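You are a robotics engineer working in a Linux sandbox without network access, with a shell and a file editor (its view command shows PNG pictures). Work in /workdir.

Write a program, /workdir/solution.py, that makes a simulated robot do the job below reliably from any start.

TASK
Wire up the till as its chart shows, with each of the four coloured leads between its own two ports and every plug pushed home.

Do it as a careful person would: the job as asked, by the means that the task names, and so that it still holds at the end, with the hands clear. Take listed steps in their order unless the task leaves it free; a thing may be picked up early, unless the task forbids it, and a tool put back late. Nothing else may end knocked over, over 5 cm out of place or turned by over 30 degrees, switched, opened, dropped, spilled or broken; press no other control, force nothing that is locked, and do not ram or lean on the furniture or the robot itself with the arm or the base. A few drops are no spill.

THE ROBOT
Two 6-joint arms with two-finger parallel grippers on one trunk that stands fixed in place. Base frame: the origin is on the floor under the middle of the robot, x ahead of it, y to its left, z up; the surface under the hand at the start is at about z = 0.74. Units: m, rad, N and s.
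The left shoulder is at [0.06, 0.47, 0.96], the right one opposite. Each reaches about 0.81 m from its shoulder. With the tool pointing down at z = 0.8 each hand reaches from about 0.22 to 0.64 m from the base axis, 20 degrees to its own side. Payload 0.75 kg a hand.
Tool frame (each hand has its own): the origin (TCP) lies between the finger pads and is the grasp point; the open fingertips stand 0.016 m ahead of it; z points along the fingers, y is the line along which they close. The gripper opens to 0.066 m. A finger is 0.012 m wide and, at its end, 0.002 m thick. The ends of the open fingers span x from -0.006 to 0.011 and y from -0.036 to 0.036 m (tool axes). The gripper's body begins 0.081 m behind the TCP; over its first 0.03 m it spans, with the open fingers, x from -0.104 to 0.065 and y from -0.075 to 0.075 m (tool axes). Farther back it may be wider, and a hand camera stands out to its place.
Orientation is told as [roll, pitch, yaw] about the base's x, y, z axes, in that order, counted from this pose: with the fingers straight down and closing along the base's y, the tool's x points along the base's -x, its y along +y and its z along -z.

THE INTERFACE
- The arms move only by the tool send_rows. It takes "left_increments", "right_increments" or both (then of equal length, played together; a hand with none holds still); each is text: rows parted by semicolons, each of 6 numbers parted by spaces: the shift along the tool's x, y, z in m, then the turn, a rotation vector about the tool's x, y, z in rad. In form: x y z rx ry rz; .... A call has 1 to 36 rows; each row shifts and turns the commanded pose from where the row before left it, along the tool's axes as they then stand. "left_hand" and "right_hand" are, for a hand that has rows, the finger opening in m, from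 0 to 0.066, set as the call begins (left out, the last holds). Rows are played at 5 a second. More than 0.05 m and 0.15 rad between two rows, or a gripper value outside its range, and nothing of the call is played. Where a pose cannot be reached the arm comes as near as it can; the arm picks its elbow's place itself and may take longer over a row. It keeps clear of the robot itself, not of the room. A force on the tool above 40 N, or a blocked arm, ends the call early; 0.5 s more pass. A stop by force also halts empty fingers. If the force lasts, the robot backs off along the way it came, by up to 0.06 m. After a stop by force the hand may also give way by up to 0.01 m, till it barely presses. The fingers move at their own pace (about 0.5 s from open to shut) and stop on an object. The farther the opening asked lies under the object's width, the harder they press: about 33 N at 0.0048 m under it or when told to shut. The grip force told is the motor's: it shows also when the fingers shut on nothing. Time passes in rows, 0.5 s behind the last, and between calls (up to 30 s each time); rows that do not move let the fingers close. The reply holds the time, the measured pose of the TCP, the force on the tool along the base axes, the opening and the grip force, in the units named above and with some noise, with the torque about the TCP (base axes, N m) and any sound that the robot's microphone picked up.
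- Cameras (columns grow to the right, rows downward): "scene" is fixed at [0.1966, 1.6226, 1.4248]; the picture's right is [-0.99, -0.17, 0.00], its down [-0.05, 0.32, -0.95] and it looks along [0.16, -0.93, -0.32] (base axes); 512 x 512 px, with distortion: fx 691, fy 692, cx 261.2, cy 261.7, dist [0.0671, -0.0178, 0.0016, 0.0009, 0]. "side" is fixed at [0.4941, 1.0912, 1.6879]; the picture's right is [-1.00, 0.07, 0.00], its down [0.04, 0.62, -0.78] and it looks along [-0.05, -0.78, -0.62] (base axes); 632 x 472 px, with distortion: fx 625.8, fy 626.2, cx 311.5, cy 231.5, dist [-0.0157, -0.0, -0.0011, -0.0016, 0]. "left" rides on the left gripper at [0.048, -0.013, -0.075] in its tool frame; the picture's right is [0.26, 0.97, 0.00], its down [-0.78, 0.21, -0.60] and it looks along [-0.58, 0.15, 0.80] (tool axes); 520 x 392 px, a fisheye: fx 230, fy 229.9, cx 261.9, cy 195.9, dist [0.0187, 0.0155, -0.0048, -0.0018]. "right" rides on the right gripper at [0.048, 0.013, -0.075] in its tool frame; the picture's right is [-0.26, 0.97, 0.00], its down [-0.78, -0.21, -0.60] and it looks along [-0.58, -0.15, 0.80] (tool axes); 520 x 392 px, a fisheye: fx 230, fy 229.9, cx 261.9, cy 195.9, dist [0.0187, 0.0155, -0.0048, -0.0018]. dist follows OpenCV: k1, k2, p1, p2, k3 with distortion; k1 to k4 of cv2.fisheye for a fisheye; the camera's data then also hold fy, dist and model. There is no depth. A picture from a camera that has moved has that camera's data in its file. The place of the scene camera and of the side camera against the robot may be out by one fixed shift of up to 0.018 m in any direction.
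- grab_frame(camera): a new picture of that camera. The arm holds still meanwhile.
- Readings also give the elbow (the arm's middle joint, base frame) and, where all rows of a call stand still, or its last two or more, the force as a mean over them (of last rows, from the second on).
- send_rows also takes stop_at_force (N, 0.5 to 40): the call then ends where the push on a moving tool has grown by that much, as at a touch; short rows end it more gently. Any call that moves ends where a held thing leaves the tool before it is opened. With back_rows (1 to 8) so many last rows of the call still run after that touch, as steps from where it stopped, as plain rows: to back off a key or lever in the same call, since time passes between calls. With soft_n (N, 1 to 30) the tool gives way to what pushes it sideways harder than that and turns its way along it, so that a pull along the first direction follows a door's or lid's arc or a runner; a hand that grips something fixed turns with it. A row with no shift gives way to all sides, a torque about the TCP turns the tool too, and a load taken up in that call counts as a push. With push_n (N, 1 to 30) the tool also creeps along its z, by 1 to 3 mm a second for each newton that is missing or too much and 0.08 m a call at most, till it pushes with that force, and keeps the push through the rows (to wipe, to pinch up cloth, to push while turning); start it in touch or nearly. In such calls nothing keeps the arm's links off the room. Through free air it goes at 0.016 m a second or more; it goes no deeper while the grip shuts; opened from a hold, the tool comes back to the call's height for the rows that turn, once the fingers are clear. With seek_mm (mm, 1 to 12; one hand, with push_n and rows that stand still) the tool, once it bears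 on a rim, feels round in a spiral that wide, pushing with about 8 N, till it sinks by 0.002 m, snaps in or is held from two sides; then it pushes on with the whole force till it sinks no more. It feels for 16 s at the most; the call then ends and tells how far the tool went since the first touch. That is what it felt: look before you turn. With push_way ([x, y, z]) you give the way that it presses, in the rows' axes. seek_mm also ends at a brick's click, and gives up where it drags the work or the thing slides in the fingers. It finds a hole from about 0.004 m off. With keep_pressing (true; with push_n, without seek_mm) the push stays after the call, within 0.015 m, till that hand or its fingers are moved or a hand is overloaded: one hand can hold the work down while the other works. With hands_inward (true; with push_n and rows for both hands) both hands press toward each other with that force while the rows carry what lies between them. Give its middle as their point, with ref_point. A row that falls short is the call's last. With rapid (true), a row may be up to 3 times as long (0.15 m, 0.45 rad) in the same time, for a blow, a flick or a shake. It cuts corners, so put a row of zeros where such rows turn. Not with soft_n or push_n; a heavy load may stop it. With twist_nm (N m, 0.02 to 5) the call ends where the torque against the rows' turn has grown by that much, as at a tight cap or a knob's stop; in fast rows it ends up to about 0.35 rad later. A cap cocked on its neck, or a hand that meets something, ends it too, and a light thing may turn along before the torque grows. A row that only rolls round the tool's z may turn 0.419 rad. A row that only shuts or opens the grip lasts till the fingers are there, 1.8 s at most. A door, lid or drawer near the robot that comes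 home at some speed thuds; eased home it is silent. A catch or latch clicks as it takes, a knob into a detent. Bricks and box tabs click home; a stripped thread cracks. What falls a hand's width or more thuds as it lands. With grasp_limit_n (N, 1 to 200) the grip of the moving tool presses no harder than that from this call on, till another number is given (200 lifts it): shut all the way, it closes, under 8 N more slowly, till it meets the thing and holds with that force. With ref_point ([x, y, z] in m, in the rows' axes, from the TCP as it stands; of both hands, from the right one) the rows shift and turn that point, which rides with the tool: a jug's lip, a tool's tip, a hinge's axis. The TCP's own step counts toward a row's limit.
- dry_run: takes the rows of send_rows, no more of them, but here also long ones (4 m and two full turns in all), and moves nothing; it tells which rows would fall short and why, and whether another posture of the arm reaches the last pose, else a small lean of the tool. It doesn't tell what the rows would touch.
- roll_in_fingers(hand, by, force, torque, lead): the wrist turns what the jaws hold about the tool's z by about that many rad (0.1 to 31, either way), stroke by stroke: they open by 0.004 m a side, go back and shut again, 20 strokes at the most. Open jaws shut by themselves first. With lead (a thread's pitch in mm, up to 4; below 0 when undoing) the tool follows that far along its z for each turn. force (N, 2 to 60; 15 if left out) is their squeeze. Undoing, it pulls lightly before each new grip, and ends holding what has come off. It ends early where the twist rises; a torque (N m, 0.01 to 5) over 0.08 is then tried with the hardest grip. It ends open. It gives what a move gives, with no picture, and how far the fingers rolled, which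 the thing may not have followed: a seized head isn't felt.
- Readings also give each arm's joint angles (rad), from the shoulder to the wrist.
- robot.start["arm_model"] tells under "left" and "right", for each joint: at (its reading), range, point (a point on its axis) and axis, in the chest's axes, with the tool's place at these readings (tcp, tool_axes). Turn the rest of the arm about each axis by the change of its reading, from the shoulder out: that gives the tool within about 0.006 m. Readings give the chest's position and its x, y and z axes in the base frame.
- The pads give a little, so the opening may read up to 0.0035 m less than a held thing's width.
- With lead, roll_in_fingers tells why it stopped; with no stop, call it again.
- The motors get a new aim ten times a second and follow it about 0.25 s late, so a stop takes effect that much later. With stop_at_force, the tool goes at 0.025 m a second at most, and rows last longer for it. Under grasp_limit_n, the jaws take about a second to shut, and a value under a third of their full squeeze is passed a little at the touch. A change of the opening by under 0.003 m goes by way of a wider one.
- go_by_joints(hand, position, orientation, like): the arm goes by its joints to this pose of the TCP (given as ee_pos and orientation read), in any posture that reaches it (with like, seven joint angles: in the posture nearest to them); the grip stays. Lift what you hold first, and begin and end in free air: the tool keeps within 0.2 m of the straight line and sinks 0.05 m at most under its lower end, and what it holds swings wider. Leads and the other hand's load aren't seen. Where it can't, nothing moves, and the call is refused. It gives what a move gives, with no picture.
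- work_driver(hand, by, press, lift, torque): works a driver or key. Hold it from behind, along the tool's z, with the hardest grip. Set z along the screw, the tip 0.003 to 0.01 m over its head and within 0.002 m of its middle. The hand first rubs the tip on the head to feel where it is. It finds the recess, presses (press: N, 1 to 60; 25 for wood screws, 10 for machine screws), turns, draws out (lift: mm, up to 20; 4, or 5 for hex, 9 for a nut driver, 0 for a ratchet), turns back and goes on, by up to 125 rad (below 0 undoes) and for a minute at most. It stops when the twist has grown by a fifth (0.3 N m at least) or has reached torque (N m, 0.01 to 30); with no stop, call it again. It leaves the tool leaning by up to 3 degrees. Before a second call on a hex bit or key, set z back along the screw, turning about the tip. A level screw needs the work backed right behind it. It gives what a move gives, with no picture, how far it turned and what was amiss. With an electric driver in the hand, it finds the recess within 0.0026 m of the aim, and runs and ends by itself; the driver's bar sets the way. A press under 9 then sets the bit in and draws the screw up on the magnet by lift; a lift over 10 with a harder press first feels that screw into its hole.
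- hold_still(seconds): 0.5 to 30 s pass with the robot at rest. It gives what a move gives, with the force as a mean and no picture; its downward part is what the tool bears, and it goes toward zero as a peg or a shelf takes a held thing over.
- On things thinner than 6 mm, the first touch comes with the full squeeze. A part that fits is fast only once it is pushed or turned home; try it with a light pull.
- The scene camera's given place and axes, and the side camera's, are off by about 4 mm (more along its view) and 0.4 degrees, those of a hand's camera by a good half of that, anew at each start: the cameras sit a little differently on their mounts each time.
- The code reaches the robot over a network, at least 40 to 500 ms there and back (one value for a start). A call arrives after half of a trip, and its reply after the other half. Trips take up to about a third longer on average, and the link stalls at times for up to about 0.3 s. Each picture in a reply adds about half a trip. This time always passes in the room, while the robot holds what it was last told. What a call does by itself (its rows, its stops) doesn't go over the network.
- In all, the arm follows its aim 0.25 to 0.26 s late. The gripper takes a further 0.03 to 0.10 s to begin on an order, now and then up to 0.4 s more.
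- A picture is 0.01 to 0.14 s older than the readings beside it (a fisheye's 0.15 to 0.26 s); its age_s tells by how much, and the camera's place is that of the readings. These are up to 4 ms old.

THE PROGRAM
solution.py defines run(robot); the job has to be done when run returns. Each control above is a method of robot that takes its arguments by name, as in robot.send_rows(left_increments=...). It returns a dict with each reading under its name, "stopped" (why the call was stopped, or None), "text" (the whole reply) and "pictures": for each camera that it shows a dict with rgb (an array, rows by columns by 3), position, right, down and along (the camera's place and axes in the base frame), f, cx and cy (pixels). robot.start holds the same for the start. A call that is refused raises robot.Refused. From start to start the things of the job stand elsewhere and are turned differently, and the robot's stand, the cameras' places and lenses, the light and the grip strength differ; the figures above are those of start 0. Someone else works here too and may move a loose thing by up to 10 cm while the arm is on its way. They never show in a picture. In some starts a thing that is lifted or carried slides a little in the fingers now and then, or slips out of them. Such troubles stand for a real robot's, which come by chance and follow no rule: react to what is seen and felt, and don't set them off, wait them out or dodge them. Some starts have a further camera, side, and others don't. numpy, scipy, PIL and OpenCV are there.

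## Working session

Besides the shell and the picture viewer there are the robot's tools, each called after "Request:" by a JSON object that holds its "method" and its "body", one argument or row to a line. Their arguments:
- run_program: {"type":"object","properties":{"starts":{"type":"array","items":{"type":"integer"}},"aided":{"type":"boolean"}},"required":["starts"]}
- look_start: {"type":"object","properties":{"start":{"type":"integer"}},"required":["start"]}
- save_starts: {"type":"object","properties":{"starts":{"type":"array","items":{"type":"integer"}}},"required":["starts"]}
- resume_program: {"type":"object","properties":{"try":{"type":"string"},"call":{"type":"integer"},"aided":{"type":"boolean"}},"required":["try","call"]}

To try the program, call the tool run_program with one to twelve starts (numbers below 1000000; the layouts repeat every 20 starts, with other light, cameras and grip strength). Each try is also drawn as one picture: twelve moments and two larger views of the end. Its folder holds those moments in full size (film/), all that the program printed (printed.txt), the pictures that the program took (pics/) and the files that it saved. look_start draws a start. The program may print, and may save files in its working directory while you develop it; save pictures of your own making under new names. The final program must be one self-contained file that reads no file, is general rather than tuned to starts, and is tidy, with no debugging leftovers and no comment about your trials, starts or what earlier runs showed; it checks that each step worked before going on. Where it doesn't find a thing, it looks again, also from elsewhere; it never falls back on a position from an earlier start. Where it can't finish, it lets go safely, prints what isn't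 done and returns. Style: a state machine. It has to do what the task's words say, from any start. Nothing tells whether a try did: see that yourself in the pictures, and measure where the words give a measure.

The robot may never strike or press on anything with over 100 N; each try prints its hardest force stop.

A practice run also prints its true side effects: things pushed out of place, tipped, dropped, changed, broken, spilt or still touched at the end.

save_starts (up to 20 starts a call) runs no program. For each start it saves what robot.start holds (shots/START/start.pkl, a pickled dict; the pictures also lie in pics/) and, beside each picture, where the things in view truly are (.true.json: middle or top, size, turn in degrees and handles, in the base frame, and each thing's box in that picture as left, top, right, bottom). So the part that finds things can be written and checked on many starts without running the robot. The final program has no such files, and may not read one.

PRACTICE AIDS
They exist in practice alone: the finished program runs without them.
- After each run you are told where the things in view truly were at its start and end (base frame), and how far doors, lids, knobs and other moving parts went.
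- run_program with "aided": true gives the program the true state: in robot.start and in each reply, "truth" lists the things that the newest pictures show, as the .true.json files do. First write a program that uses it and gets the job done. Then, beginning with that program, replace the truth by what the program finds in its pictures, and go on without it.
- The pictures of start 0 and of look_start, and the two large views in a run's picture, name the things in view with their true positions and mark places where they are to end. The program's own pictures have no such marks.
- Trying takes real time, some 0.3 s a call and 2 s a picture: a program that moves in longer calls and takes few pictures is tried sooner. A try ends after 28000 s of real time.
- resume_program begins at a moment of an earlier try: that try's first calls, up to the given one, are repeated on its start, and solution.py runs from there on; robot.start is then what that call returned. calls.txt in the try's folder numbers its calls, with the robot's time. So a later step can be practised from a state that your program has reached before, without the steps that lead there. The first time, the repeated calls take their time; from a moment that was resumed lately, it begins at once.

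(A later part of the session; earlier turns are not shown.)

```bash
cd /workdir; grep -v -e letters -e steady -e 'spot' runs/010_start6/trace.txt | sed -n '100,330p' | grep -e press -e '== ' -e port -e seat -e follow -e ':' | grep -v -e '== carry' -e '== grip' -e '== reach' -e '== next' -e '== find_plug' -e '== let_go' | sed -e 's/\(0\.[0-9][0-9]\)[0-9]\{5,\}/\1/' -e 's/  */ /g' | cut -c1-170
```

```text
 75 106.2 press [ 1. -1.4 -2.3 3. ] tip [ 6. -0.1 2. ] [ 0.7 -0.6 -0.7] TRUE [ 2.5 -0.5 1. ] [ 0. 1.] F [-1.6 -1.9 0.8] 
 76 107.8 press [ 2. -1.3 -4.3 11. ] tip [ 6. 0.7 1.1] [ 0.7 -0.5 -0.3] TRUE [ 3.5 0.5 0. ] [ 0. 1.] F [-10. -4.4 -0.2] 
 76 107.8 == push_home
 77 109.5 press [ 13. 0.7 1.1 14. ] tip [ 13.3 0.6 1.4] [ 0.3 0.3 -0.5] TRUE [ 10.5 0.5 1.5] [-1. 1.] F [-17.7 -3.6 -2. ] 
 78 110.6 press [ 13. 0.6 1.4 18. ] tip [ 15.3 0.3 2.4] [ 0.3 0.1 -0.4] TRUE [11.5 -0.5 2.5] [-1. 1.] F [-14.5 -3.6 -1.9] heard: snap
 81 115.0 move off [ 1.5 3.5 9.2 0.5 -1.3 0.6] F [ 5.4 0.3 -5.4] op 0.0396 heard: snap
 82 115.0 see_in_port [0.9122, 0.0] tip [13. 0.1 -0.3] [-0. 0.8 -0.2] TRUE [ 12.5 0.5 0.5] [-1. 1.] 
 seat 0.91 gap 0.0 heard: snap
 82 115.0 == find_port right yellow SCANNER
 83 119.1 move off [ 4.4 2. 6.3 -0.6 -0.8 0. ] F [-0.9 -7. 1. ] op 0.066 heard: snap
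 85 123.3 move off [ 2.7 -0. 5.2 -0.2 -0.6 -0.6] F [ 1.1 4. 2. ] op 0.0398 heard: snap
 87 125.3 move off [ 1.8 0.2 4.5 -0. 0. -0.2] F [-2.8 -2.6 5. ] op 0.0398 heard: snap
 89 127.0 move off [ 1.7 0.8 4. -0. -0.2 -0.3] F [-3.3 -2.5 4.5] op 0.0398 heard: snap
 91 128.8 move off [ 0.8 -0.1 3. 0.1 -0.1 -0.5] F [ 1.7 1.2 -0.8] op 0.0398 heard: snap
 93 130.6 move off [ 0.8 -0.4 3.4 0.1 -0.2 -0.6] F [ 1. 1.8 0.9] op 0.0398 heard: snap
 95 134.0 move off [ 3. 1.9 8.2 0.2 -1.1 0.1] tip [ -43.5 -110.3 13.9] [ 0.2 -1.1 0.1] TRUE [ -42.5 -112.5 13.5] [ 1. 1.] F [ 3. 5.6 -6. ] op 0.0148 heard: snap
 96 134.0 follow_held 0.83 tip [ -43.3 -111.8 14.3] [ 0. -0.7 0.3] TRUE [ -42.5 -112.5 12.5] [ 1. 1.] own [ 0. -0.3 -2.4 0. 0.6 -0. ]
 97 137.2 move off [ 3.6 -1.5 4.6 -0.6 -0.5 -0.1] tip [-8.3 -1.8 5.9] [-0.6 -0.5 -0.1] TRUE [-7.5 -2.5 4.5] [ 1. 1.] F [-3.7 -4.7 2.6] op 0.0148 heard: snap
 98 137.2 follow_held 0.86 tip [-8. -2. 5.5] [-0.5 -1.4 0.2] TRUE [-7.5 -2.5 4.5] [ 1. 1.] own [ 0.2 -0.4 -2.4 0.1 -0.2 -0.1]
 98 137.2 == line_up
 99 139.1 move off [ 1.9 -1.3 3.5 -0.4 0. -0.3] tip [-3.1 -1.7 3.5] [-0.4 0. -0.3] TRUE [-3.5 -2.5 4. ] [ 0. 1.] F [-4.5 -5.8 2.8] op 0.0148 heard: snap
100 139.1 follow_held 0.86 tip [-3.5 -2. 3.3] [-0.3 -0.4 -0.3] TRUE [-3.5 -2.5 4. ] [ 0. 1.] own [ 0.4 -0.4 -2.4 0.1 -0.5 -0.1]
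101 141.0 move off [ 1.7 -1. 3.7 -0. -0.2 -0.5] tip [-1.2 -1.3 3.8] [-0. -0.2 -0.5] TRUE [-2.5 -2. 4. ] [ 0. 0.] F [-4.3 -3.7 2.5] op 0.0148 heard: snap
102 142.0 move off [ 1.7 -0.7 3.7 -0.1 -0.2 -0.5] tip [-0.2 -1.1 3.8] [-0.1 -0.2 -0.5] TRUE [-1.5 -2. 4. ] [ 0. 0.] F [-4.3 -4.9 3.4] op 0.0148 heard: snap
103 143.1 move off [ 1.6 -0.9 3.3 0.3 -0.3 -0.6] tip [ 0.1 -1.2 3.5] [ 0.3 -0.3 -0.6] TRUE [-1.5 -2. 3. ] [ 0. 0.] F [ 1.3 3.2 2.7] op 0.0148 heard: snap
103 143.1 == enter
104 144.8 press [ 2. 0. 0. 9.] tip [ 2.8 -2.2 3.8] [ 0. 0. -0.6] TRUE [ 1.5 -3. 4. ] [ 0. 0.] F [-19. -8.9 7.4] 
105 144.8 follow_held 0.87 tip [ 1.6 -2.1 3.2] [ 0.1 -0.3 -0.5] TRUE [ 1.5 -2. 3. ] [ 0. 0.] own [ 0.5 -0.5 -2.4 0.1 -0.8 -0.1]
106 146.6 press [ 1. 0. 0. 3.] tip [ 3.7 -1. 1.8] [ 0.1 0.1 -0.2] TRUE [ 2. -0.6 1.9] [-2. -0.] F [-6.1 -5.4 3. ] 
107 148.2 press [ 2. 1. -1.8 11. ] tip [ 7.2 -1.2 1.8] [ 0.5 -0.1 -0.8] TRUE [ 5. -0.1 1.9] [-2. -1.] F [-8. -5.6 0.8] 
107 148.2 == push_home
108 149.9 press [13. -1.2 1.8 14. ] tip [12.8 -1.2 1.6] [-0.1 0.5 0.2] TRUE [ 11. 0.2 2.4] [-3. -0.] F [-16.1 -2.7 1.5] 
109 150.9 press [13. -1.2 1.6 18. ] tip [14.9 -1. 1.8] [-0. 0.4 0.1] TRUE [ 12. 0.2 2.4] [-3. -0.] F [-17.4 -4.8 -1.1] heard: snap
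112 155.3 move off [ 1.9 -0.8 6.5 0.2 -0.6 -0.6] F [ 5.2 6.2 -4.3] op 0.0397 heard: snap
113 155.3 see_in_port [0.8702, -0.0008] tip [13.8 -0. -0.2] [ 0.5 0.8 0.5] TRUE [ 12. 0.2 1.9] [-2. -0.] 
 seat 0.87 gap -0.8 heard: snap
113 155.3 == find_port right blue DISPLAY
114 158.3 move off [ 3.6 -0.1 3.9 0. -0.6 -0.7] F [-0.7 -7.2 1.5] op 0.0657 heard: snap
116 161.7 move off [ 4.3 0.5 6.2 0.6 -0.6 -0.4] F [ 0.3 7.9 -4. ] op 0.0657 heard: snap
118 165.8 move off [ 3.7 -1.2 3.1 -0.3 -0.3 -0.3] F [-3. -8.3 3. ] op 0.0397 heard: snap
120 167.8 move off [ 1.9 0.8 1.6 0. -0.2 -0.2] F [-2.2 -7.8 3.2] op 0.0397 heard: snap
123 171.7 move off [ 0.8 0.6 0.9 -0.4 -0. -0.2] tip [-48.7 83. 5.9] [-0.4 0. -0.2] TRUE [-50.1 83.3 6. ] [ 0. -0.] F [ 2.8 10.2 -5.1] op 0.0198 heard: snap
124 171.7 follow_held 0.73 tip [-48.7 83.1 6.5] [-0.6 0.3 -0.1] TRUE [-50.1 83.3 6. ] [ 0. -0.] own [-1. -0.1 -1.1 -0.3 0.7 0.1]
125 174.4 move off [ 2.4 0. 4.1 0. -0. -0.3] tip [-9.6 -0.2 5.1] [ 0. -0. -0.3] TRUE [-12.5 -0.4 3.6] [ 1. -0.] F [-3.1 -4.4 2.1] op 0.0198 heard: snap
126 174.4 follow_held 0.78 tip [-10.5 -0.3 3.5] [-0. 0.3 -0.3] TRUE [-12.5 0.6 3.6] [ 1. -0.] own [-0.9 -0.1 -1.1 -0.3 1.1 0. ]
126 174.4 == line_up
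127 176.7 move off [ 1.2 0.6 2.2 0.2 -0. -0.6] tip [-3.8 0.4 2.2] [ 0.2 -0. -0.6] TRUE [-6.5 1.1 0.7] [ 3. -1.] F [-3.9 -6.2 3.2] op 0.0198 heard: snap
128 176.7 follow_held 0.78 tip [-4.8 0.6 2.3] [ 0.4 -0.9 -0.6] TRUE [-6.5 1.1 0.7] [ 3. -1.] own [-0.9 -0.1 -1. -0.2 0.2 -0.1]
129 178.8 move off [ 0.4 -0.2 0.7 0.1 0.1 -0.2] tip [-2.6 -0.3 0.6] [ 0.1 0.1 -0.2] TRUE [-4.5 0.5 0.1] [ 2. -0.] F [-3.8 -4.9 1.8] op 0.0198 heard: snap
129 178.8 == enter
130 180.5 press [ 2. 0. 0. 9.] tip [ 2.2 0.8 1.7] [ 0.5 0.4 -0.4] TRUE [-0.5 1.4 1.1] [ 2. -0.] F [-15.3 -10.9 3.4] 
131 180.5 follow_held 0.78 tip [ 2. 0.7 1.9] [ 0.7 -0. -0.5] TRUE [-0.5 1.4 1.1] [ 2. -0.] own [-0.9 -0.1 -0.9 -0.2 -0.2 -0.2]
132 182.7 press [ 1. 0. 0. 3.] tip [ 5. -0.7 0.8] [ 0.1 0.1 -0.4] TRUE [ 2.5 -0.7 0. ] [ 0. -0.] F [-0.8 -3.9 -1. ] 
133 184.4 press [ 2. 0.7 -0.8 11. ] tip [ 6.8 -0.5 0.7] [ 0.2 0.2 -0.5] TRUE [ 3.5 0.3 0. ] [ 0. -0.] F [-13.3 -9.2 1.7] 
133 184.4 == push_home
134 186.1 press [ 9. -0.5 0.7 14. ] tip [11.5 -0.5 0.6] [ 0.5 0.3 -0.7] TRUE [ 8.5 0.2 0.4] [-1. -0.] F [-15.2 -1.8 -0.4] heard: snap
135 187.1 press [ 9. -0.5 0.6 18. ] tip [11.8 -0.4 0.4] [ 0.7 0.4 -0.6] TRUE [ 8.5 0.2 0.4] [-1. -0.] F [-24.2 -7.6 4. ] heard: snap
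138 191.5 move off [ 1.6 1.3 4.9 0.4 -0.2 -0.4] F [ 3.4 7. -4.4] op 0.0398 heard: snap
139 191.5 see_in_port [0.8661, -0.0004] tip [ 9.4 0.1 -0.2] [ 0.6 1. 0.1] TRUE [ 8.5 0.2 0. ] [ 0. -0.] 
 seat 0.87 gap -0.4 heard: snap
139 191.5 == find_port right blue VIDEO
140 195.2 move off [-0.4 3.2 6.7 1.7 -0.3 0.2] F [ 1.7 5.5 -2.9] op 0.066 heard: snap
142 198.1 move off [ 1.2 2.2 6.4 1.8 -0.3 -0. ] F [ 1.8 5.7 -4.5] op 0.066 heard: snap
144 201.9 move off [-1.4 2.4 3.2 0.5 0.3 -0.2] F [-3.6 -3.7 2.7] op 0.0394 heard: snap
146 204.0 move off [-1.2 3.3 3.6 0.7 0.3 0. ] F [-1.9 -4.9 4.7] op 0.0394 heard: snap
148 205.8 move off [-0.4 1.9 3.8 0.5 0.3 -0.2] F [-2.4 -4.1 4.1] op 0.0394 heard: snap
150 207.4 move off [ 0.7 2.2 3.9 0.6 0.2 -0.7] F [-2.9 -4.1 2.9] op 0.0394 heard: snap
152 209.2 move off [ 1.5 1.8 3.7 0.4 0.3 -0.7] F [-3.5 -4.1 2.9] op 0.0394 heard: snap
154 212.3 move off [ 1.1 1.9 7.4 0.6 -0.5 -0.1] tip [-49.3 84.8 12.7] [ 0.6 -0.5 -0.1] TRUE [-50.5 83.4 13.6] [ 1. 1.] F [ 0.2 -2.1 -4.1] op 0.0197 heard: snap
155 212.3 follow_held 0.74 tip [-48.4 83.3 13.9] [ 0.9 -0.7 -0.4] TRUE [-50.5 83.4 13.6] [ 1. 1.] own [-2.6 -0.2 -2.5 0.5 0.3 -0.1]
156 215.2 move off [-2.9 2.4 2. 0.7 0.4 0. ] tip [-15. 2.7 2.8] [ 0.7 0.4 0. ] TRUE [-17.5 2.4 3. ] [ 0. 1.] F [-4.7 -2.8 2.4] op 0.0197 heard: snap
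157 215.2 follow_held 0.80 tip [-16.2 3.3 2.1] [ 0.8 0.3 0.1] TRUE [-17.5 2.4 3. ] [ 0. 1.] own [-2.6 -0.2 -2.5 0.5 0.2 -0.1]
157 215.2 == line_up
158 217.3 move off [-1.9 2.1 1.4 0.8 0.4 -0.1] tip [-7. 2.3 1.2] [ 0.8 0.3 -0.1] TRUE [-9.5 1.4 1. ] [ 0. 1.] F [-5.5 -2.7 3. ] op 0.0197 heard: snap
159 217.3 follow_held 0.81 tip [-7.6 2.3 1.3] [ 1. -0.1 -0. ] TRUE [-8.5 1.4 1. ] [ 0. 1.] own [-2.6 -0.2 -2.4 0.6 -0.2 -0.1]
160 219.8 move off [-0.7 1.7 2.3 0.6 0.1 -0.6] tip [-3.7 1.5 2.3] [ 0.6 0. -0.6] TRUE [-6.5 1.4 2. ] [ 0. 1.] F [-4.7 -3.4 2.2] op 0.0197 heard: snap
161 220.9 move off [ 0.2 0.7 2.5 0.6 0.2 -0.7] tip [-1.9 0.5 2.5] [ 0.6 0.2 -0.7] TRUE [-4.5 -0.6 2. ] [ 0. 1.] F [-5.9 -2.2 2.5] op 0.0197 heard: snap
162 221.9 move off [-0.4 0.7 2.3 0.4 0.2 -0.5] tip [-2. 0.6 2.2] [ 0.4 0.2 -0.5] TRUE [-4.5 0.4 2. ] [ 0. 1.] F [-4.9 -2. 1.5] op 0.0197 heard: snap
162 221.9 == enter
163 223.6 press [ 2. 0. 0. 9.] tip [ 3.1 1. 3.9] [ 1. -0. -0.8] TRUE [ 0.5 0. 3. ] [ 0. 0.] F [-13. -3.9 5.5] 
164 223.6 follow_held 0.77 tip [ 2.2 0.8 2.6] [ 1. 0.4 -0.5] TRUE [ 0.5 0. 3. ] [ 0. 0.] own [-2.5 -0.3 -2.4 0.6 0.3 0.1]
165 226.0 press [ 1. 0. 0. 3.] tip [ 0.6 1.1 2.6] [ 0.5 0.1 -0.5] TRUE [-2.5 0. 3. ] [ 0. 0.] F [ 3.1 1.2 1. ] 
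166 227.7 press [ 2. -1.1 -2.6 11. ] tip [ 3.1 -4.2 2. ] [ 0.1 -0.5 -0.4] TRUE [-0.5 -4.6 1.6] [ 1. 1.] F [-4.2 -1.8 1.5] 
167 227.7 follow_held 0.73 tip [ 2. -4.5 1.4] [ 0.2 -0.4 -0.1] TRUE [-0.5 -4.6 1.6] [ 1. 1.] own [-2.5 -0.4 -2.5 0.7 0.4 0.2]
168 230.0 press [ 1. -1.1 -2.6 3. ] tip [-0.9 -1.1 0.6] [ 0.2 0.1 -0.4] TRUE [-4.5 -1. 0. ] [ 0. 0.] F [ 1. -1.5 1.7] 
169 231.6 press [ 2. 0. -3.2 11. ] tip [ 2.9 2.4 2.1] [ 0.8 -0. -0.5] TRUE [-0.5 2. 2. ] [ 0. 0.] F [-12.6 -3.2 5.2] 
170 231.6 follow_held 0.71 tip [ 2.2 2.5 1.7] [ 0.9 -0.1 -0.3] TRUE [-0.5 2. 2. ] [ 0. 0.] own [-2.5 -0.4 -2.5 0.7 0.5 0.3]
171 234.2 press [ 1. 0. -3.2 3. ] tip [ 3.1 2.7 1.2] [ 0.8 -0.2 -0.8] TRUE [-0.5 3. 0.6] [ 1. 0.] F [-2.2 -4.6 2.3] 
172 235.8 press [ 2. -2.7 -3.4 11. ] tip [ 3.2 -4.7 -0.1] [ 0.5 -0.2 -0.8] TRUE [-0.5 -5. -0.4] [ 1. 0.] F [-6.2 0.2 3.3] 
173 235.8 follow_held 0.72 tip [ 2.2 -4.9 -0.8] [ 0.6 -0.4 -0.6] TRUE [-0.5 -5. -0.4] [ 1. 0.] own [-2.4 -0.3 -2.5 0.8 0.4 0.5]
174 238.1 press [ 1. -2.7 -3.4 3. ] tip [ 0.8 -1.7 -0.2] [ 0.3 -0.6 -0.3] TRUE [-2.5 -2. -1.4] [ 1. 0.] F [ 2.4 1.3 3.2] 
175 239.7 press [ 2. -1. -4.2 11. ] tip [ 4.9 -0.6 0. ] [ 0.9 0.1 -0.7] TRUE [ 1.5 -1. 0. ] [ 0. 0.] F [-10.4 -2.8 0.6] 
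175 239.7 == push_home
176 241.4 press [ 9. -0.6 0. 14. ] tip [ 8.1 -0.7 -0.4] [ 0.7 0.7 -0.5] TRUE [ 5.5 -1. 0. ] [ 0. 0.] F [-17.3 -2.5 0.1] 
177 242.5 press [ 9. -0.7 -0.4 18. ] tip [ 9.4 -0.7 0. ] [ 0.7 1. -0.7] TRUE [ 6.5 -0.2 0.4] [-1. -1.] F [-12.2 -2.2 -2.3] 
178 243.6 press [ 9. -0.7 0. 21. ] tip [11. -0.3 0.8] [ 0.8 0.5 -1. ] TRUE [ 6.5 -0.6 1. ] [ 0. -2.] F [-12. -3.5 -2.9] heard: snap
181 248.0 move off [-0.3 2.1 7.1 0.6 -0.5 -0.4] F [ 5.3 3.8 -4.1] op 0.0398 heard: snap
182 248.0 see_in_port [0.8356, 0.0002] tip [ 8.8 -0.1 -0.3] [ 0.7 1.2 -1.8] TRUE [ 8.5 -0.6 0.4] [-1. -2.] 
 seat 0.84 gap 0.2 heard: snap
182 248.0 == find_port right grey DATA
183 252.2 move off [-4.1 -1.8 6.5 1.3 -1. -0.3] F [ 5. 5.4 -0.3] op 0.0659 heard: snap
192 266.0 follow_held 0.58 tip [-49.6 57.8 3.2] [-0.3 7.4 -0.2] TRUE [-51.1 58.3 5. ] [ 0. -0.] own [ 1. 0.4 -0.5 -0.1 7.8 0. ]
194 269.4 follow_held 0.55 tip [-3. 1.7 -5.8] [ 0.4 15.9 0.2] TRUE [-14.3 1.6 -6. ] [ 7. -0.] own [10.2 0.5 -3.2 0.1 23.5 -0. ]
carry: the plug has slid too far in the fingers
194 269.4 == recover left grey DATA
recover: a pose is out of reach
197 276.0 == find_port left grey DATA
199 277.9 see_in_port [0.0, 0.0] tip [ 9. 0. 0.] [ 0. 0. -0.] TRUE [-53.3 -65.3 -35. ] [ 0. 1.] 
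208 289.7 follow_held 0.59 tip [-58.2 58.9 7.6] [ 0. 0.2 0.4] TRUE [-60.1 59. 7.6] [ 1. -1.] own [-1.4 0.3 -1.2 -0.1 0.8 0.1]
210 292.5 follow_held 0.58 tip [-11.3 1.7 1.7] [ 0.1 0.2 0. ] TRUE [-13.1 1.2 1.6] [ 1. -1.] own [-1.3 0.4 -1.3 0.1 0.9 0.1]
210 292.5 == line_up
212 294.9 follow_held 0.61 tip [-5.6 -0.3 -1.2] [ 0.2 -0.1 -0.1] TRUE [-7.2 -0.9 -1.4] [ 1. -1.] own [-1.1 0.4 -1.3 0.1 0.9 0. ]
213 297.3 == enter
214 299.0 press [ 2. 0. 0. 9.] tip [ 3.4 0.9 -0.5] [ 0.3 0. -0. ] TRUE [ 1.5 -0. -0.4] [ 1. 0.] F [-10.3 4.6 0.1] 
215 299.0 follow_held 0.59 tip [ 3.5 1. -0.5] [ 0.2 0.2 0.1] TRUE [ 1.5 -0. -0.4] [ 1. 0.] own [-0.9 0.4 -1.4 0. 1. 0.1]
216 301.3 press [ 1. 0. 0. 3.] tip [ 2.1 1.2 -0.7] [ 0.4 0. 0.4] TRUE [ 0.5 0.4 -0.4] [ 1. 1.] F [-2.4 5.9 -0.3] 
217 303.0 press [ 2. -1.2 0.7 11. ] tip [ 4.1 0.9 -0.9] [ 0.3 -0.2 0.3] TRUE [ 2.5 0.4 -0.4] [ 1. 1.] F [-10. 0.2 0.5] 
217 303.0 == push_home
218 304.7 press [ 9. 0.9 -0.9 14. ] tip [ 9.3 0.5 -0.8] [-0. -0.1 -0.2] TRUE [ 6.9 0.8 -0.4] [ 1. -1.] F [-14.8 3.8 0.2] 
219 305.8 press [ 9. 0.5 -0.8 18. ] tip [11.3 0.5 -1. ] [-0.3 -0. 0.2] TRUE [ 8.9 -0.2 -0.4] [ 1. -1.] F [-20. 4.8 2.5] heard: snap
222 310.1 move off [-2. 1.2 -0.6 0.5 -0.3 0. ] F [ 3.8 -6.1 -4.6] op 0.0398 heard: snap
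223 310.1 see_in_port [0.7648, -0.0] tip [ 9. 0.5 -0.1] [-1. 0.3 0.5] TRUE [ 8.9 0.2 -0.4] [ 1. -0.] 
 seat 0.76 gap -0.0 heard: snap
223 310.1 == find_port left grey PRINTER
224 313.2 move off [-1.6 0.8 -1.6 0. 0.2 0.2] F [-1.4 9.1 0.8] op 0.0656 heard: snap
226 317.0 move off [ 0.2 1.1 0.7 -0. -0.3 0.1] F [-0.2 -1.8 2.3] op 0.0399 heard: snap
228 319.1 move off [ 0.8 -2.1 1.1 -0.3 -0.1 -0.2] F [-2.2 3.9 3.6] op 0.0399 heard: snap
231 323.2 move off [ 0.7 1.7 -3.4 0.2 -0.2 0. ] tip [-50.7 52.8 1.7] [ 0.2 -0.2 0. ] TRUE [-51.1 52.9 1.6] [ 1. -1.] F [ 1.5 -9.1 -4.9] op 0.0168 heard: snap
232 323.2 follow_held 0.58 tip [-42.8 53.1 -2.3] [ 0.1 16.4 0.1] TRUE [-51.1 52.9 1.6] [ 1. -1.] own [ 9.3 0.4 -2.6 -0.1 17.4 0. ]
carry: the plug has slid too far in the fingers
232 323.2 == recover left grey PRINTER
recover: a pose is out of reach
235 331.2 move off [ 0.2 -2.5 -5. -0.4 0.4 -0.5] F [ 1.5 -6.9 -5.7] op 0.0397 heard: snap
235 331.2 == find_port left grey PRINTER
236 333.2 move off [ 0.2 0. -2.9 -0.2 0.2 -0.2] F [ 0.5 1.8 -3.8] op 0.0658 heard: snap
237 333.2 see_in_port [0.1762, 0.005] tip [ 4. 0.1 -0. ] [ 0. -0. -0.] TRUE [-60.2 49.9 -35. ] [ 0. 1.] 
238 337.4 move off [ 0.5 -1. -6.5 -0. 0.4 -0.2] F [-1.1 1.1 3.6] op 0.0399 heard: snap
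240 339.6 move off [ 1.6 -2.1 -0.2 -0.8 0.4 -0.2] F [-3.5 4.2 5.7] op 0.04 heard: snap
243 343.8 move off [ 1.1 -1. -2.1 -0.2 0.3 0.1] tip [-58.8 47.1 2.8] [-0.2 0.3 0.1] TRUE [-58.2 47. 3. ] [ 0. -1.] F [ 3. -7.9 -5.8] op 0.0171 heard: snap
244 343.8 follow_held 0.53 tip [-58.8 47. 3.5] [-0.4 0.7 -0.1] TRUE [-58.2 47. 3. ] [ 0. -1.] own [-2.1 0.1 1.3 -0.2 0.6 -0.1]
245 346.9 move off [ 2.4 -2.1 0.4 -0.4 0.2 -0.3] tip [-9.7 -2.4 1.3] [-0.4 0.2 -0.3] TRUE [-9.1 -1.3 0.6] [ 1. -2.] F [-5. 8.9 2.4] op 0.0171 heard: snap
246 346.9 follow_held 0.61 tip [-9.5 -1.1 1.6] [-0.4 -0.6 -0.5] TRUE [-9.1 -1.9 0.6] [ 1. -1.] own [-2.4 0.2 1.3 -0.2 0. -0.3]
```

```bash
cd /workdir; python3 t5.py runs/010_start6/log.pkl 0 400 | grep -A1 BAD | cut -c1-260; python3 t5.py runs/010_start6/log.pkl 0 400 | grep ' l ' | sed -e 's/  */ /g' | head -60; grep -e steady runs/010_start6/trace.txt | tail -28 | tr '\n' ';' | sed -e 's/  */ /g'
```

```text
7 r q [ 1.3 -0.4  3.1  1.6 -0.8 -0.6] dq [-293   22   61 -265  183   51] lead [-1448.4   610.7  -262.5 -1866.3   197.1   682.5] BAD
     ["right hand out of reach, approached as far as the arm can: row 2 (row 2: the arm would meet the robot's body; short by 0.029 m and 0.035 rad)"] [-0.19, -0.44, 2.79, -0.22, -1.0, -0.7] [1.54, 0.2, 3.08, 1.91, -0.59, 0.06]
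--
9 r q [ 1.5 -0.6  3.   2.  -1.  -0.8] dq [ 231 -203  -15  321 -177 -198] lead [ 264.1 -140.6  -48.3  208.2 -241.9  -43.6] BAD
     ["right hand out of reach, approached as far as the arm can: row 2 (row 2: the arm would meet the robot's body; short by 0.009 m and 0.0 rad)"] [1.26, -0.75, 2.99, 1.65, -1.24, -0.87] [1.76, -0.41, 3.06, 2.17, -0.82, -0.63]
--
195 l q [ 1.3  0.7  2.2  1.4 -1.1 -0.3] dq [ 155   64  292 -340 -281  580] lead [  1.1  73.5 -37.7 -25.2 -17.4  51. ] BAD
     ["left hand out of reach, approached as far as the arm can: row 6 (row 6: the arm would meet the robot's body; short by 0.004 m and 0.0 rad)"] [1.13, 0.58, 1.85, 1.41, -1.1, -0.88] [1.29, 0.77, 2.17, 1.79, -0.81, -0.24]
--
233 l q [ 1.3  0.9  1.5  1.9 -1.1 -0.8] dq [ 111  203  -77 -251 -240  369] lead [ -0.8  18.5 -10.8  -6.4  15.6  14.8] BAD
     ["left hand out of reach, approached as far as the arm can: row 8 (row 8: the arm would meet the robot's body; short by 0.003 m and 0.0 rad)"] [1.23, 0.64, 1.53, 1.86, -1.12, -1.19] [1.34, 0.91, 1.64, 2.13, -0.87, -0.79]
184 l q [ 1.4 0.4 2. 2. -1. -0.9] dq [ 773 1019 -783 737 -384 50] lead [-1.1 -7.4 -5.1 -2. -0.7 -1.1] 
186 l q [ 1.1 0.5 2.1 1.8 -0.7 -0.8] dq [-292 80 136 -189 338 95] lead [ -6.4 -4.5 4.7 -11.9 7.8 2.6] 
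188 l q [ 1.1 0.6 2.1 1.7 -0.7 -0.7] dq [ -2 78 -17 -110 16 115] lead [ -5.1 0.4 -11. -8.5 2.7 1.3] 
190 l q [ 1.1 0.6 2.1 1.7 -0.7 -0.7] dq [-1 2 -1 -4 2 3] lead [-3.8 -1.2 -9.9 -4.3 0.8 -1.4] 
191 l q [ 1.1 0.4 2.1 1.8 -0.7 -0.9] dq [ 6 -116 4 153 -31 -176] lead [ 3.4 -41. -17.3 15.4 -11.7 -15.4] 
193 l q [ 1.1 0.6 1.9 1.8 -0.8 -0.9] dq [ 21 191 -262 -40 -113 -4] lead [ -3.8 -7. -12.9 -4.6 -1.5 -6.2] 
195 l q [ 1.3 0.7 2.2 1.4 -1.1 -0.3] dq [ 155 64 292 -340 -281 580] lead [ 1.1 73.5 -37.7 -25.2 -17.4 51. ] BAD
196 l q [ 1.3 0.7 2.2 1.4 -1.1 -0.3] dq [ 0 2 1 -1 0 -1] lead [ 0.4 -1.6 -0.7 0.8 0.2 0.6] 
197 l q [ 1.4 0.6 2.2 1.6 -1.1 -0.3] dq [144 -88 51 154 -47 -39] lead [ 0.7 -36.1 9.1 1.3 4.2 1.3] 
198 l q [ 1.4 0.4 2. 2. -1. -0.9] dq [ -52 -208 -229 366 113 -579] lead [ -9.4 -35.9 -9.7 4.9 9.6 -8.4] 
200 l q [ 1.1 0.5 2.1 1.9 -0.8 -0.8] dq [-233 86 117 -79 271 93] lead [-7.4 -0.3 5.7 3.9 16.4 -6.9] 
202 l q [ 1.1 0.6 2.1 1.8 -0.7 -0.7] dq [ -3 76 -7 -86 30 88] lead [-6. 1.9 -9.6 -1.6 14.1 -1.9] 
204 l q [ 1.1 0.6 2.1 1.8 -0.7 -0.7] dq [ -4 1 -4 11 4 -13] lead [-2. 3.1 -9. 1.3 7.9 -1.4] 
206 l q [ 1.1 0.6 2.1 1.8 -0.7 -0.7] dq [ 0 2 -3 2 -1 0] lead [-2.3 1. -5.9 -1.2 9. -1.3] 
207 l q [ 1.1 0.4 2.1 1.8 -0.7 -0.9] dq [ -10 -143 54 42 8 -140] lead [ -6.2 -31.8 3.6 -3.2 13.2 -4.4] 
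209 l q [ 1.1 0.6 1.8 2. -0.7 -1.1] dq [ -45 161 -298 117 -17 -210] lead [ -5.7 3.5 -13.2 -0.3 8.4 -7.3] 
211 l q [ 1.1 0.6 1.8 2. -0.7 -1.1] dq [ -8 16 -18 -7 4 -2] lead [ -8.2 0.7 -12. 2. 9.5 -10.1] 
213 l q [ 1.1 0.6 1.8 2. -0.7 -1.1] dq [-6 1 -6 1 -1 -5] lead [-5.5 -0. -9.8 1.7 8.3 -7.5] 
214 l q [ 1.1 0.6 1.8 2. -0.7 -1.1] dq [-15 4 -10 8 7 -23] lead [-24.8 -3. -13.3 -7.2 8. 0.6] 
216 l q [ 1.1 0.6 1.8 2. -0.7 -1.1] dq [ 5 3 -3 6 -12 0] lead [-4. -3.9 -6.7 -5.7 4.4 0.5] 
217 l q [ 1.1 0.6 1.8 2. -0.7 -1.1] dq [ -3 3 -1 -12 3 9] lead [-29.4 -7.3 -15.1 -1.3 -1.1 -12.2] 
218 l q [ 1. 0.6 1.8 2. -0.7 -1.1] dq [-14 1 -4 -7 18 -10] lead [-39.8 -2.2 -20.1 -4. 3.7 -9.4] 
219 l q [ 1. 0.6 1.8 2. -0.7 -1.1] dq [-4 3 -7 6 1 -2] lead [-45.4 -6.3 -16.8 -11.2 2.4 -10.5] 
220 l q [ 1. 0.6 1.8 2. -0.7 -1.1] dq [ 2 0 0 -3 -1 9] lead [ -3.6 -15.9 -3.3 3.8 3.6 -11.4] 
221 l q [ 1. 0.6 1.8 2. -0.7 -1.1] dq [ 0 1 -1 2 -2 -10] lead [ -3.6 -16.6 -1.9 1.8 5.2 -1.5] 
222 l q [ 1.1 0.5 1.9 2. -0.8 -1.1] dq [ 97 -112 88 64 -78 2] lead [ -4.3 -34.8 -0. 9.3 6.5 -7.4] 
224 l q [ 1.4 0.7 1.4 2.1 -1.2 -1.2] dq [ 281 193 -440 89 -370 -37] lead [ -1.6 0.2 -12.7 -0.4 0.8 -9.5] 
226 l q [ 1.2 0.7 1.5 2.2 -0.9 -1.1] dq [-182 50 112 77 215 26] lead [ -6.7 3.3 -2.5 11.2 10.5 -15.7] 
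228 l q [ 1.2 0.8 1.5 2.2 -0.9 -1.1] dq [ 1 61 -16 -34 35 37] lead [ 0.6 1.9 -6.7 0.3 6.8 0.6] 
230 l q [ 1.2 0.8 1.5 2.1 -0.9 -1.1] dq [ 3 4 -4 -5 -3 7] lead [-2.7 -1.8 -3.1 5.8 9.5 -6.7] 
231 l q [ 1.2 0.7 1.6 2.1 -0.9 -1.2] dq [ -8 -118 89 -25 37 -79] lead [ -5. -40.8 -3.7 9.6 6.5 -18.4] 
233 l q [ 1.3 0.9 1.5 1.9 -1.1 -0.8] dq [ 111 203 -77 -251 -240 369] lead [ -0.8 18.5 -10.8 -6.4 15.6 14.8] BAD
234 l q [ 1.3 0.9 1.5 1.9 -1.1 -0.8] dq [ 0 1 -1 -4 -2 1] lead [-0.4 -0.9 0.7 4.4 1.7 -1.3] 
235 l q [ 1.4 0.8 1.6 1.9 -1.2 -0.8] dq [ 92 -60 30 72 -53 -7] lead [ 1.8 -48.5 3.8 9.6 -16.3 -16.7] 
236 l q [ 1.4 0.7 1.4 2.1 -1.1 -1.2] dq [ -22 -141 -129 159 25 -350] lead [ -4.6 -46.6 -15.1 8. -13.8 -18.1] 
238 l q [ 1.2 0.7 1.6 2.2 -0.9 -1.1] dq [-165 45 144 60 258 18] lead [ -3. -13. 6.9 6.7 -3. -13.8] 
240 l q [ 1.2 0.8 1.6 2.1 -0.8 -1.1] dq [ -4 41 2 -42 44 44] lead [-0.2 -7.7 8. -3. -6.4 1. ] 
242 l q [ 1.2 0.8 1.6 2.1 -0.8 -1.1] dq [ 0 3 0 -12 -2 8] lead [ 0.2 -10.5 8.1 8.5 -4. -7.2] 
243 l q [ 1.2 0.7 1.6 2.2 -0.9 -1.2] dq [ -3 -90 14 52 -30 -103] lead [ -1.9 -52.1 12.1 1.3 -10.7 -9.3] 
245 l q [ 1.2 0.9 1.2 2.2 -0.9 -1.4] dq [ -59 178 -351 90 -64 -212] lead [-0.3 -9.4 -4.4 0.9 -6.3 -2.4] 
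247 l q [ 1.2 0.9 1.2 2.3 -0.9 -1.4] dq [-10 11 -29 24 -9 -29] lead [-3.3 -9.2 -3.5 3.2 -8.9 -7.1] 
249 l q [ 1.2 0.9 1.2 2.3 -0.9 -1.4] dq [-4 2 -2 2 1 -6] lead [ -3.8 -8.5 -9.3 10.4 -14.2 -13.5] 
250 l q [ 1.2 0.9 1.2 2.3 -0.9 -1.4] dq [-3 2 -2 0 1 -2] lead [ -2.8 -9.4 -10.8 12.2 -16.2 -14.9] 
251 l q [ 1.2 0.9 1.2 2.3 -0.9 -1.4] dq [ 0 2 -3 1 -2 0] lead [ -3.9 -10.7 -10.9 14. -15.4 -18. ] 
252 l q [ 1.2 0.9 1.2 2.3 -0.9 -1.5] dq [-11 6 -17 12 -2 -16] lead [-27.7 -14. -7.5 -9.7 -14.7 -10.8] 
253 l q [ 1.1 0.9 1.2 2.3 -0.9 -1.5] dq [ -8 9 -15 -2 -1 -12] lead [-47.4 -14.3 -11.5 -21.2 -10.7 -13.6] 
254 l q [ 1.1 0.9 1.2 2.3 -0.9 -1.5] dq [-1 1 -2 3 -1 -1] lead [-59.8 -16. -10.6 -30.2 -10.5 -0. ] 
255 l q [ 1.1 0.9 1.2 2.3 -1. -1.5] dq [ 1 0 -2 1 -2 1] lead [ -2.4 -29.7 1.4 2.5 -3. -7.4] 
256 l q [ 1.1 0.9 1.2 2.3 -1. -1.5] dq [ 0 0 -1 2 -1 -4] lead [ -2.8 -29.6 2. 0.8 -2. -3.2] 
257 l q [ 1.2 0.8 1.3 2.3 -1. -1.4] dq [ 72 -103 99 15 -47 44] lead [ 1.9 -50.2 0.2 6.1 -20.2 -6.1] 
259 l q [ 1.2 -0. 2.7 1.6 -0.9 -0.6] dq [ -34 -801 1384 -717 143 863] lead [ 6.8 -51.4 3.5 37.8 -16. -47.1] 
261 l q [ 0.7 0.3 2.6 0.9 -0.6 -0.2] dq [-494 289 -11 -713 237 369] lead [ 2.4 -31.4 -0.6 52.6 12.9 -56.6] 
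263 l q [ 0.7 0.4 2.6 0.8 -0.7 -0.1] dq [ 13 127 -9 -106 -99 133] lead [ 4.1 -28.2 3. 37.8 7.3 -36.6] 
265 l q [ 0.7 0.4 2.6 0.8 -0.7 -0.1] dq [ -5 -11 0 -4 18 -4] lead [ -0.2 -61.9 11.7 34.9 20.4 -40.8] 
267 l q [ 0.7 0.4 2.6 0.7 -0.7 -0.1] dq [ -6 -1 2 -19 0 16] lead [ 1.1 -66. 13.8 44.8 24.7 -50.6] 
269 l q [ 0.7 0.4 2.6 0.7 -0.7 -0. ] dq [ -4 -2 5 -11 3 9] lead [ 2.3 -64.1 11.9 50.2 26.8 -54.5] 
270 l q [ 0.7 0.4 2.6 0.7 -0.7 -0. ] dq [-3 -3 0 0 9 -7] lead [ 5. -60.8 11.6 50.4 18.2 -47.5] 
271 l q [ 0.7 0.2 2.7 0.9 -0.6 -0.3] dq [ 14 -196 9 211 111 -230] lead [ 9. -57.9 14.2 59.3 9.2 -63.4] 
273 l q [ 0.8 0.3 2.4 1.2 -0.5 -0.5] dq [ 60 110 -223 252 45 -230] lead [ 1.1 -17.3 -2.6 42.3 -0.6 -44.3] 
275 l q [ 0.7 0.3 2.4 1.2 -0.5 -0.5] dq [-23 12 -18 -15 12 -4] lead [ 3.5 -18. -5.6 66.6 0.4 -64.7] 
 steady 0.73 slid 0.72 [-0.2 0.1 0.3 -0.5 4. -1.9]; steady 0.78 slid 0.79 [ 0.1 -0. -0.2 0.3 2.9 0.4]; steady 0.79 slid 0.80 [ 0.3 -0. -0.2 0.1 -18.5 1.5]; steady 0.79 slid 0.79 [ 0.3 -0. -0.2 0.3 -10.4 0.5]; steady 0.74 slid 0.73 [-0.4 0.1 0.7 -0.9 7.5 -3.4]; steady 0.81 slid 0.82 [ 0.1 -0. -0.1 1.5 2. 0.2]; steady 0.81 slid 0.82 [ 0.2 -0. -0.2 2.9 12.9 -0.4]; steady 0.77 slid 0.75 [-0.5 0. 0.7 1. 13.6 -0.4]; steady 0.74 slid 0.73 [-0.4 0.1 0.5 -1. 12.1 -1.8]; steady 0.71 slid 0.72 [-0.1 0. 0.1 -1.2 4.7 -1.3]; steady 0.72 slid 0.77 [ 0.5 -0. -0.7 -4.7 -8.6 -5.1]; steady 0.52 slid 0.59 [ 0.1 0. -0.8 0.6 124.8 -3.2]; steady 0.51 slid 0.56 [ 4.1 0. -6.8 -3.9 307.9 -0.4]; steady 0.59 slid 0.59 [-0. 0. -0. -0.1 2. 0.3]; steady 0.59 slid 0.58 [-0.1 -0. 0.1 0. 6.5 0.1]; steady 0.62 slid 0.62 [ 0.1 0. -0.1 0.2 -0.9 -0.1]; steady 0.60 slid 0.60 [ 0.4 0.1 -0.8 -0.4 -1.6 -0.6]; steady 0.53 slid 0.59 [ 4.9 0.1 -7.9 5.4 297.1 -1.3]; steady 0.53 slid 0.53 [-0.2 -0. 0.2 0.1 4.4 1.4]; steady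 0.61 slid 0.62 [-0.3 -0.1 0.4 -0.7 0.2 1.1]; steady 0.61 slid 0.61 [-0.1 -0. 0.1 -0.5 -0.1 -0.1]; steady 0.75 slid 0.76 [-0.7 -0.2 1. 0. 13.7 4.3]; steady 0.75 slid 0.76 [-0.4 -0.1 0.6 -0. 29.8 2. ]; steady 0.74 slid 0.75 [ 0.1 0. -0.2 0.6 21.1 -0.7]; steady 0.73 slid 0.73 [-0.1 -0. 0.1 0.8 2.1 0.8]; steady 0.69 slid 0.68 [-0.4 -0.1 0.6 -0.5 5.9 2.4]; steady 0.78 slid 0.78 [ 0. 0. -0.1 0.1 1.9 -0.3]; steady 0.80 slid 0.80 [-0.1 -0. 0.1 -0.5 -0.2 0.3];
```

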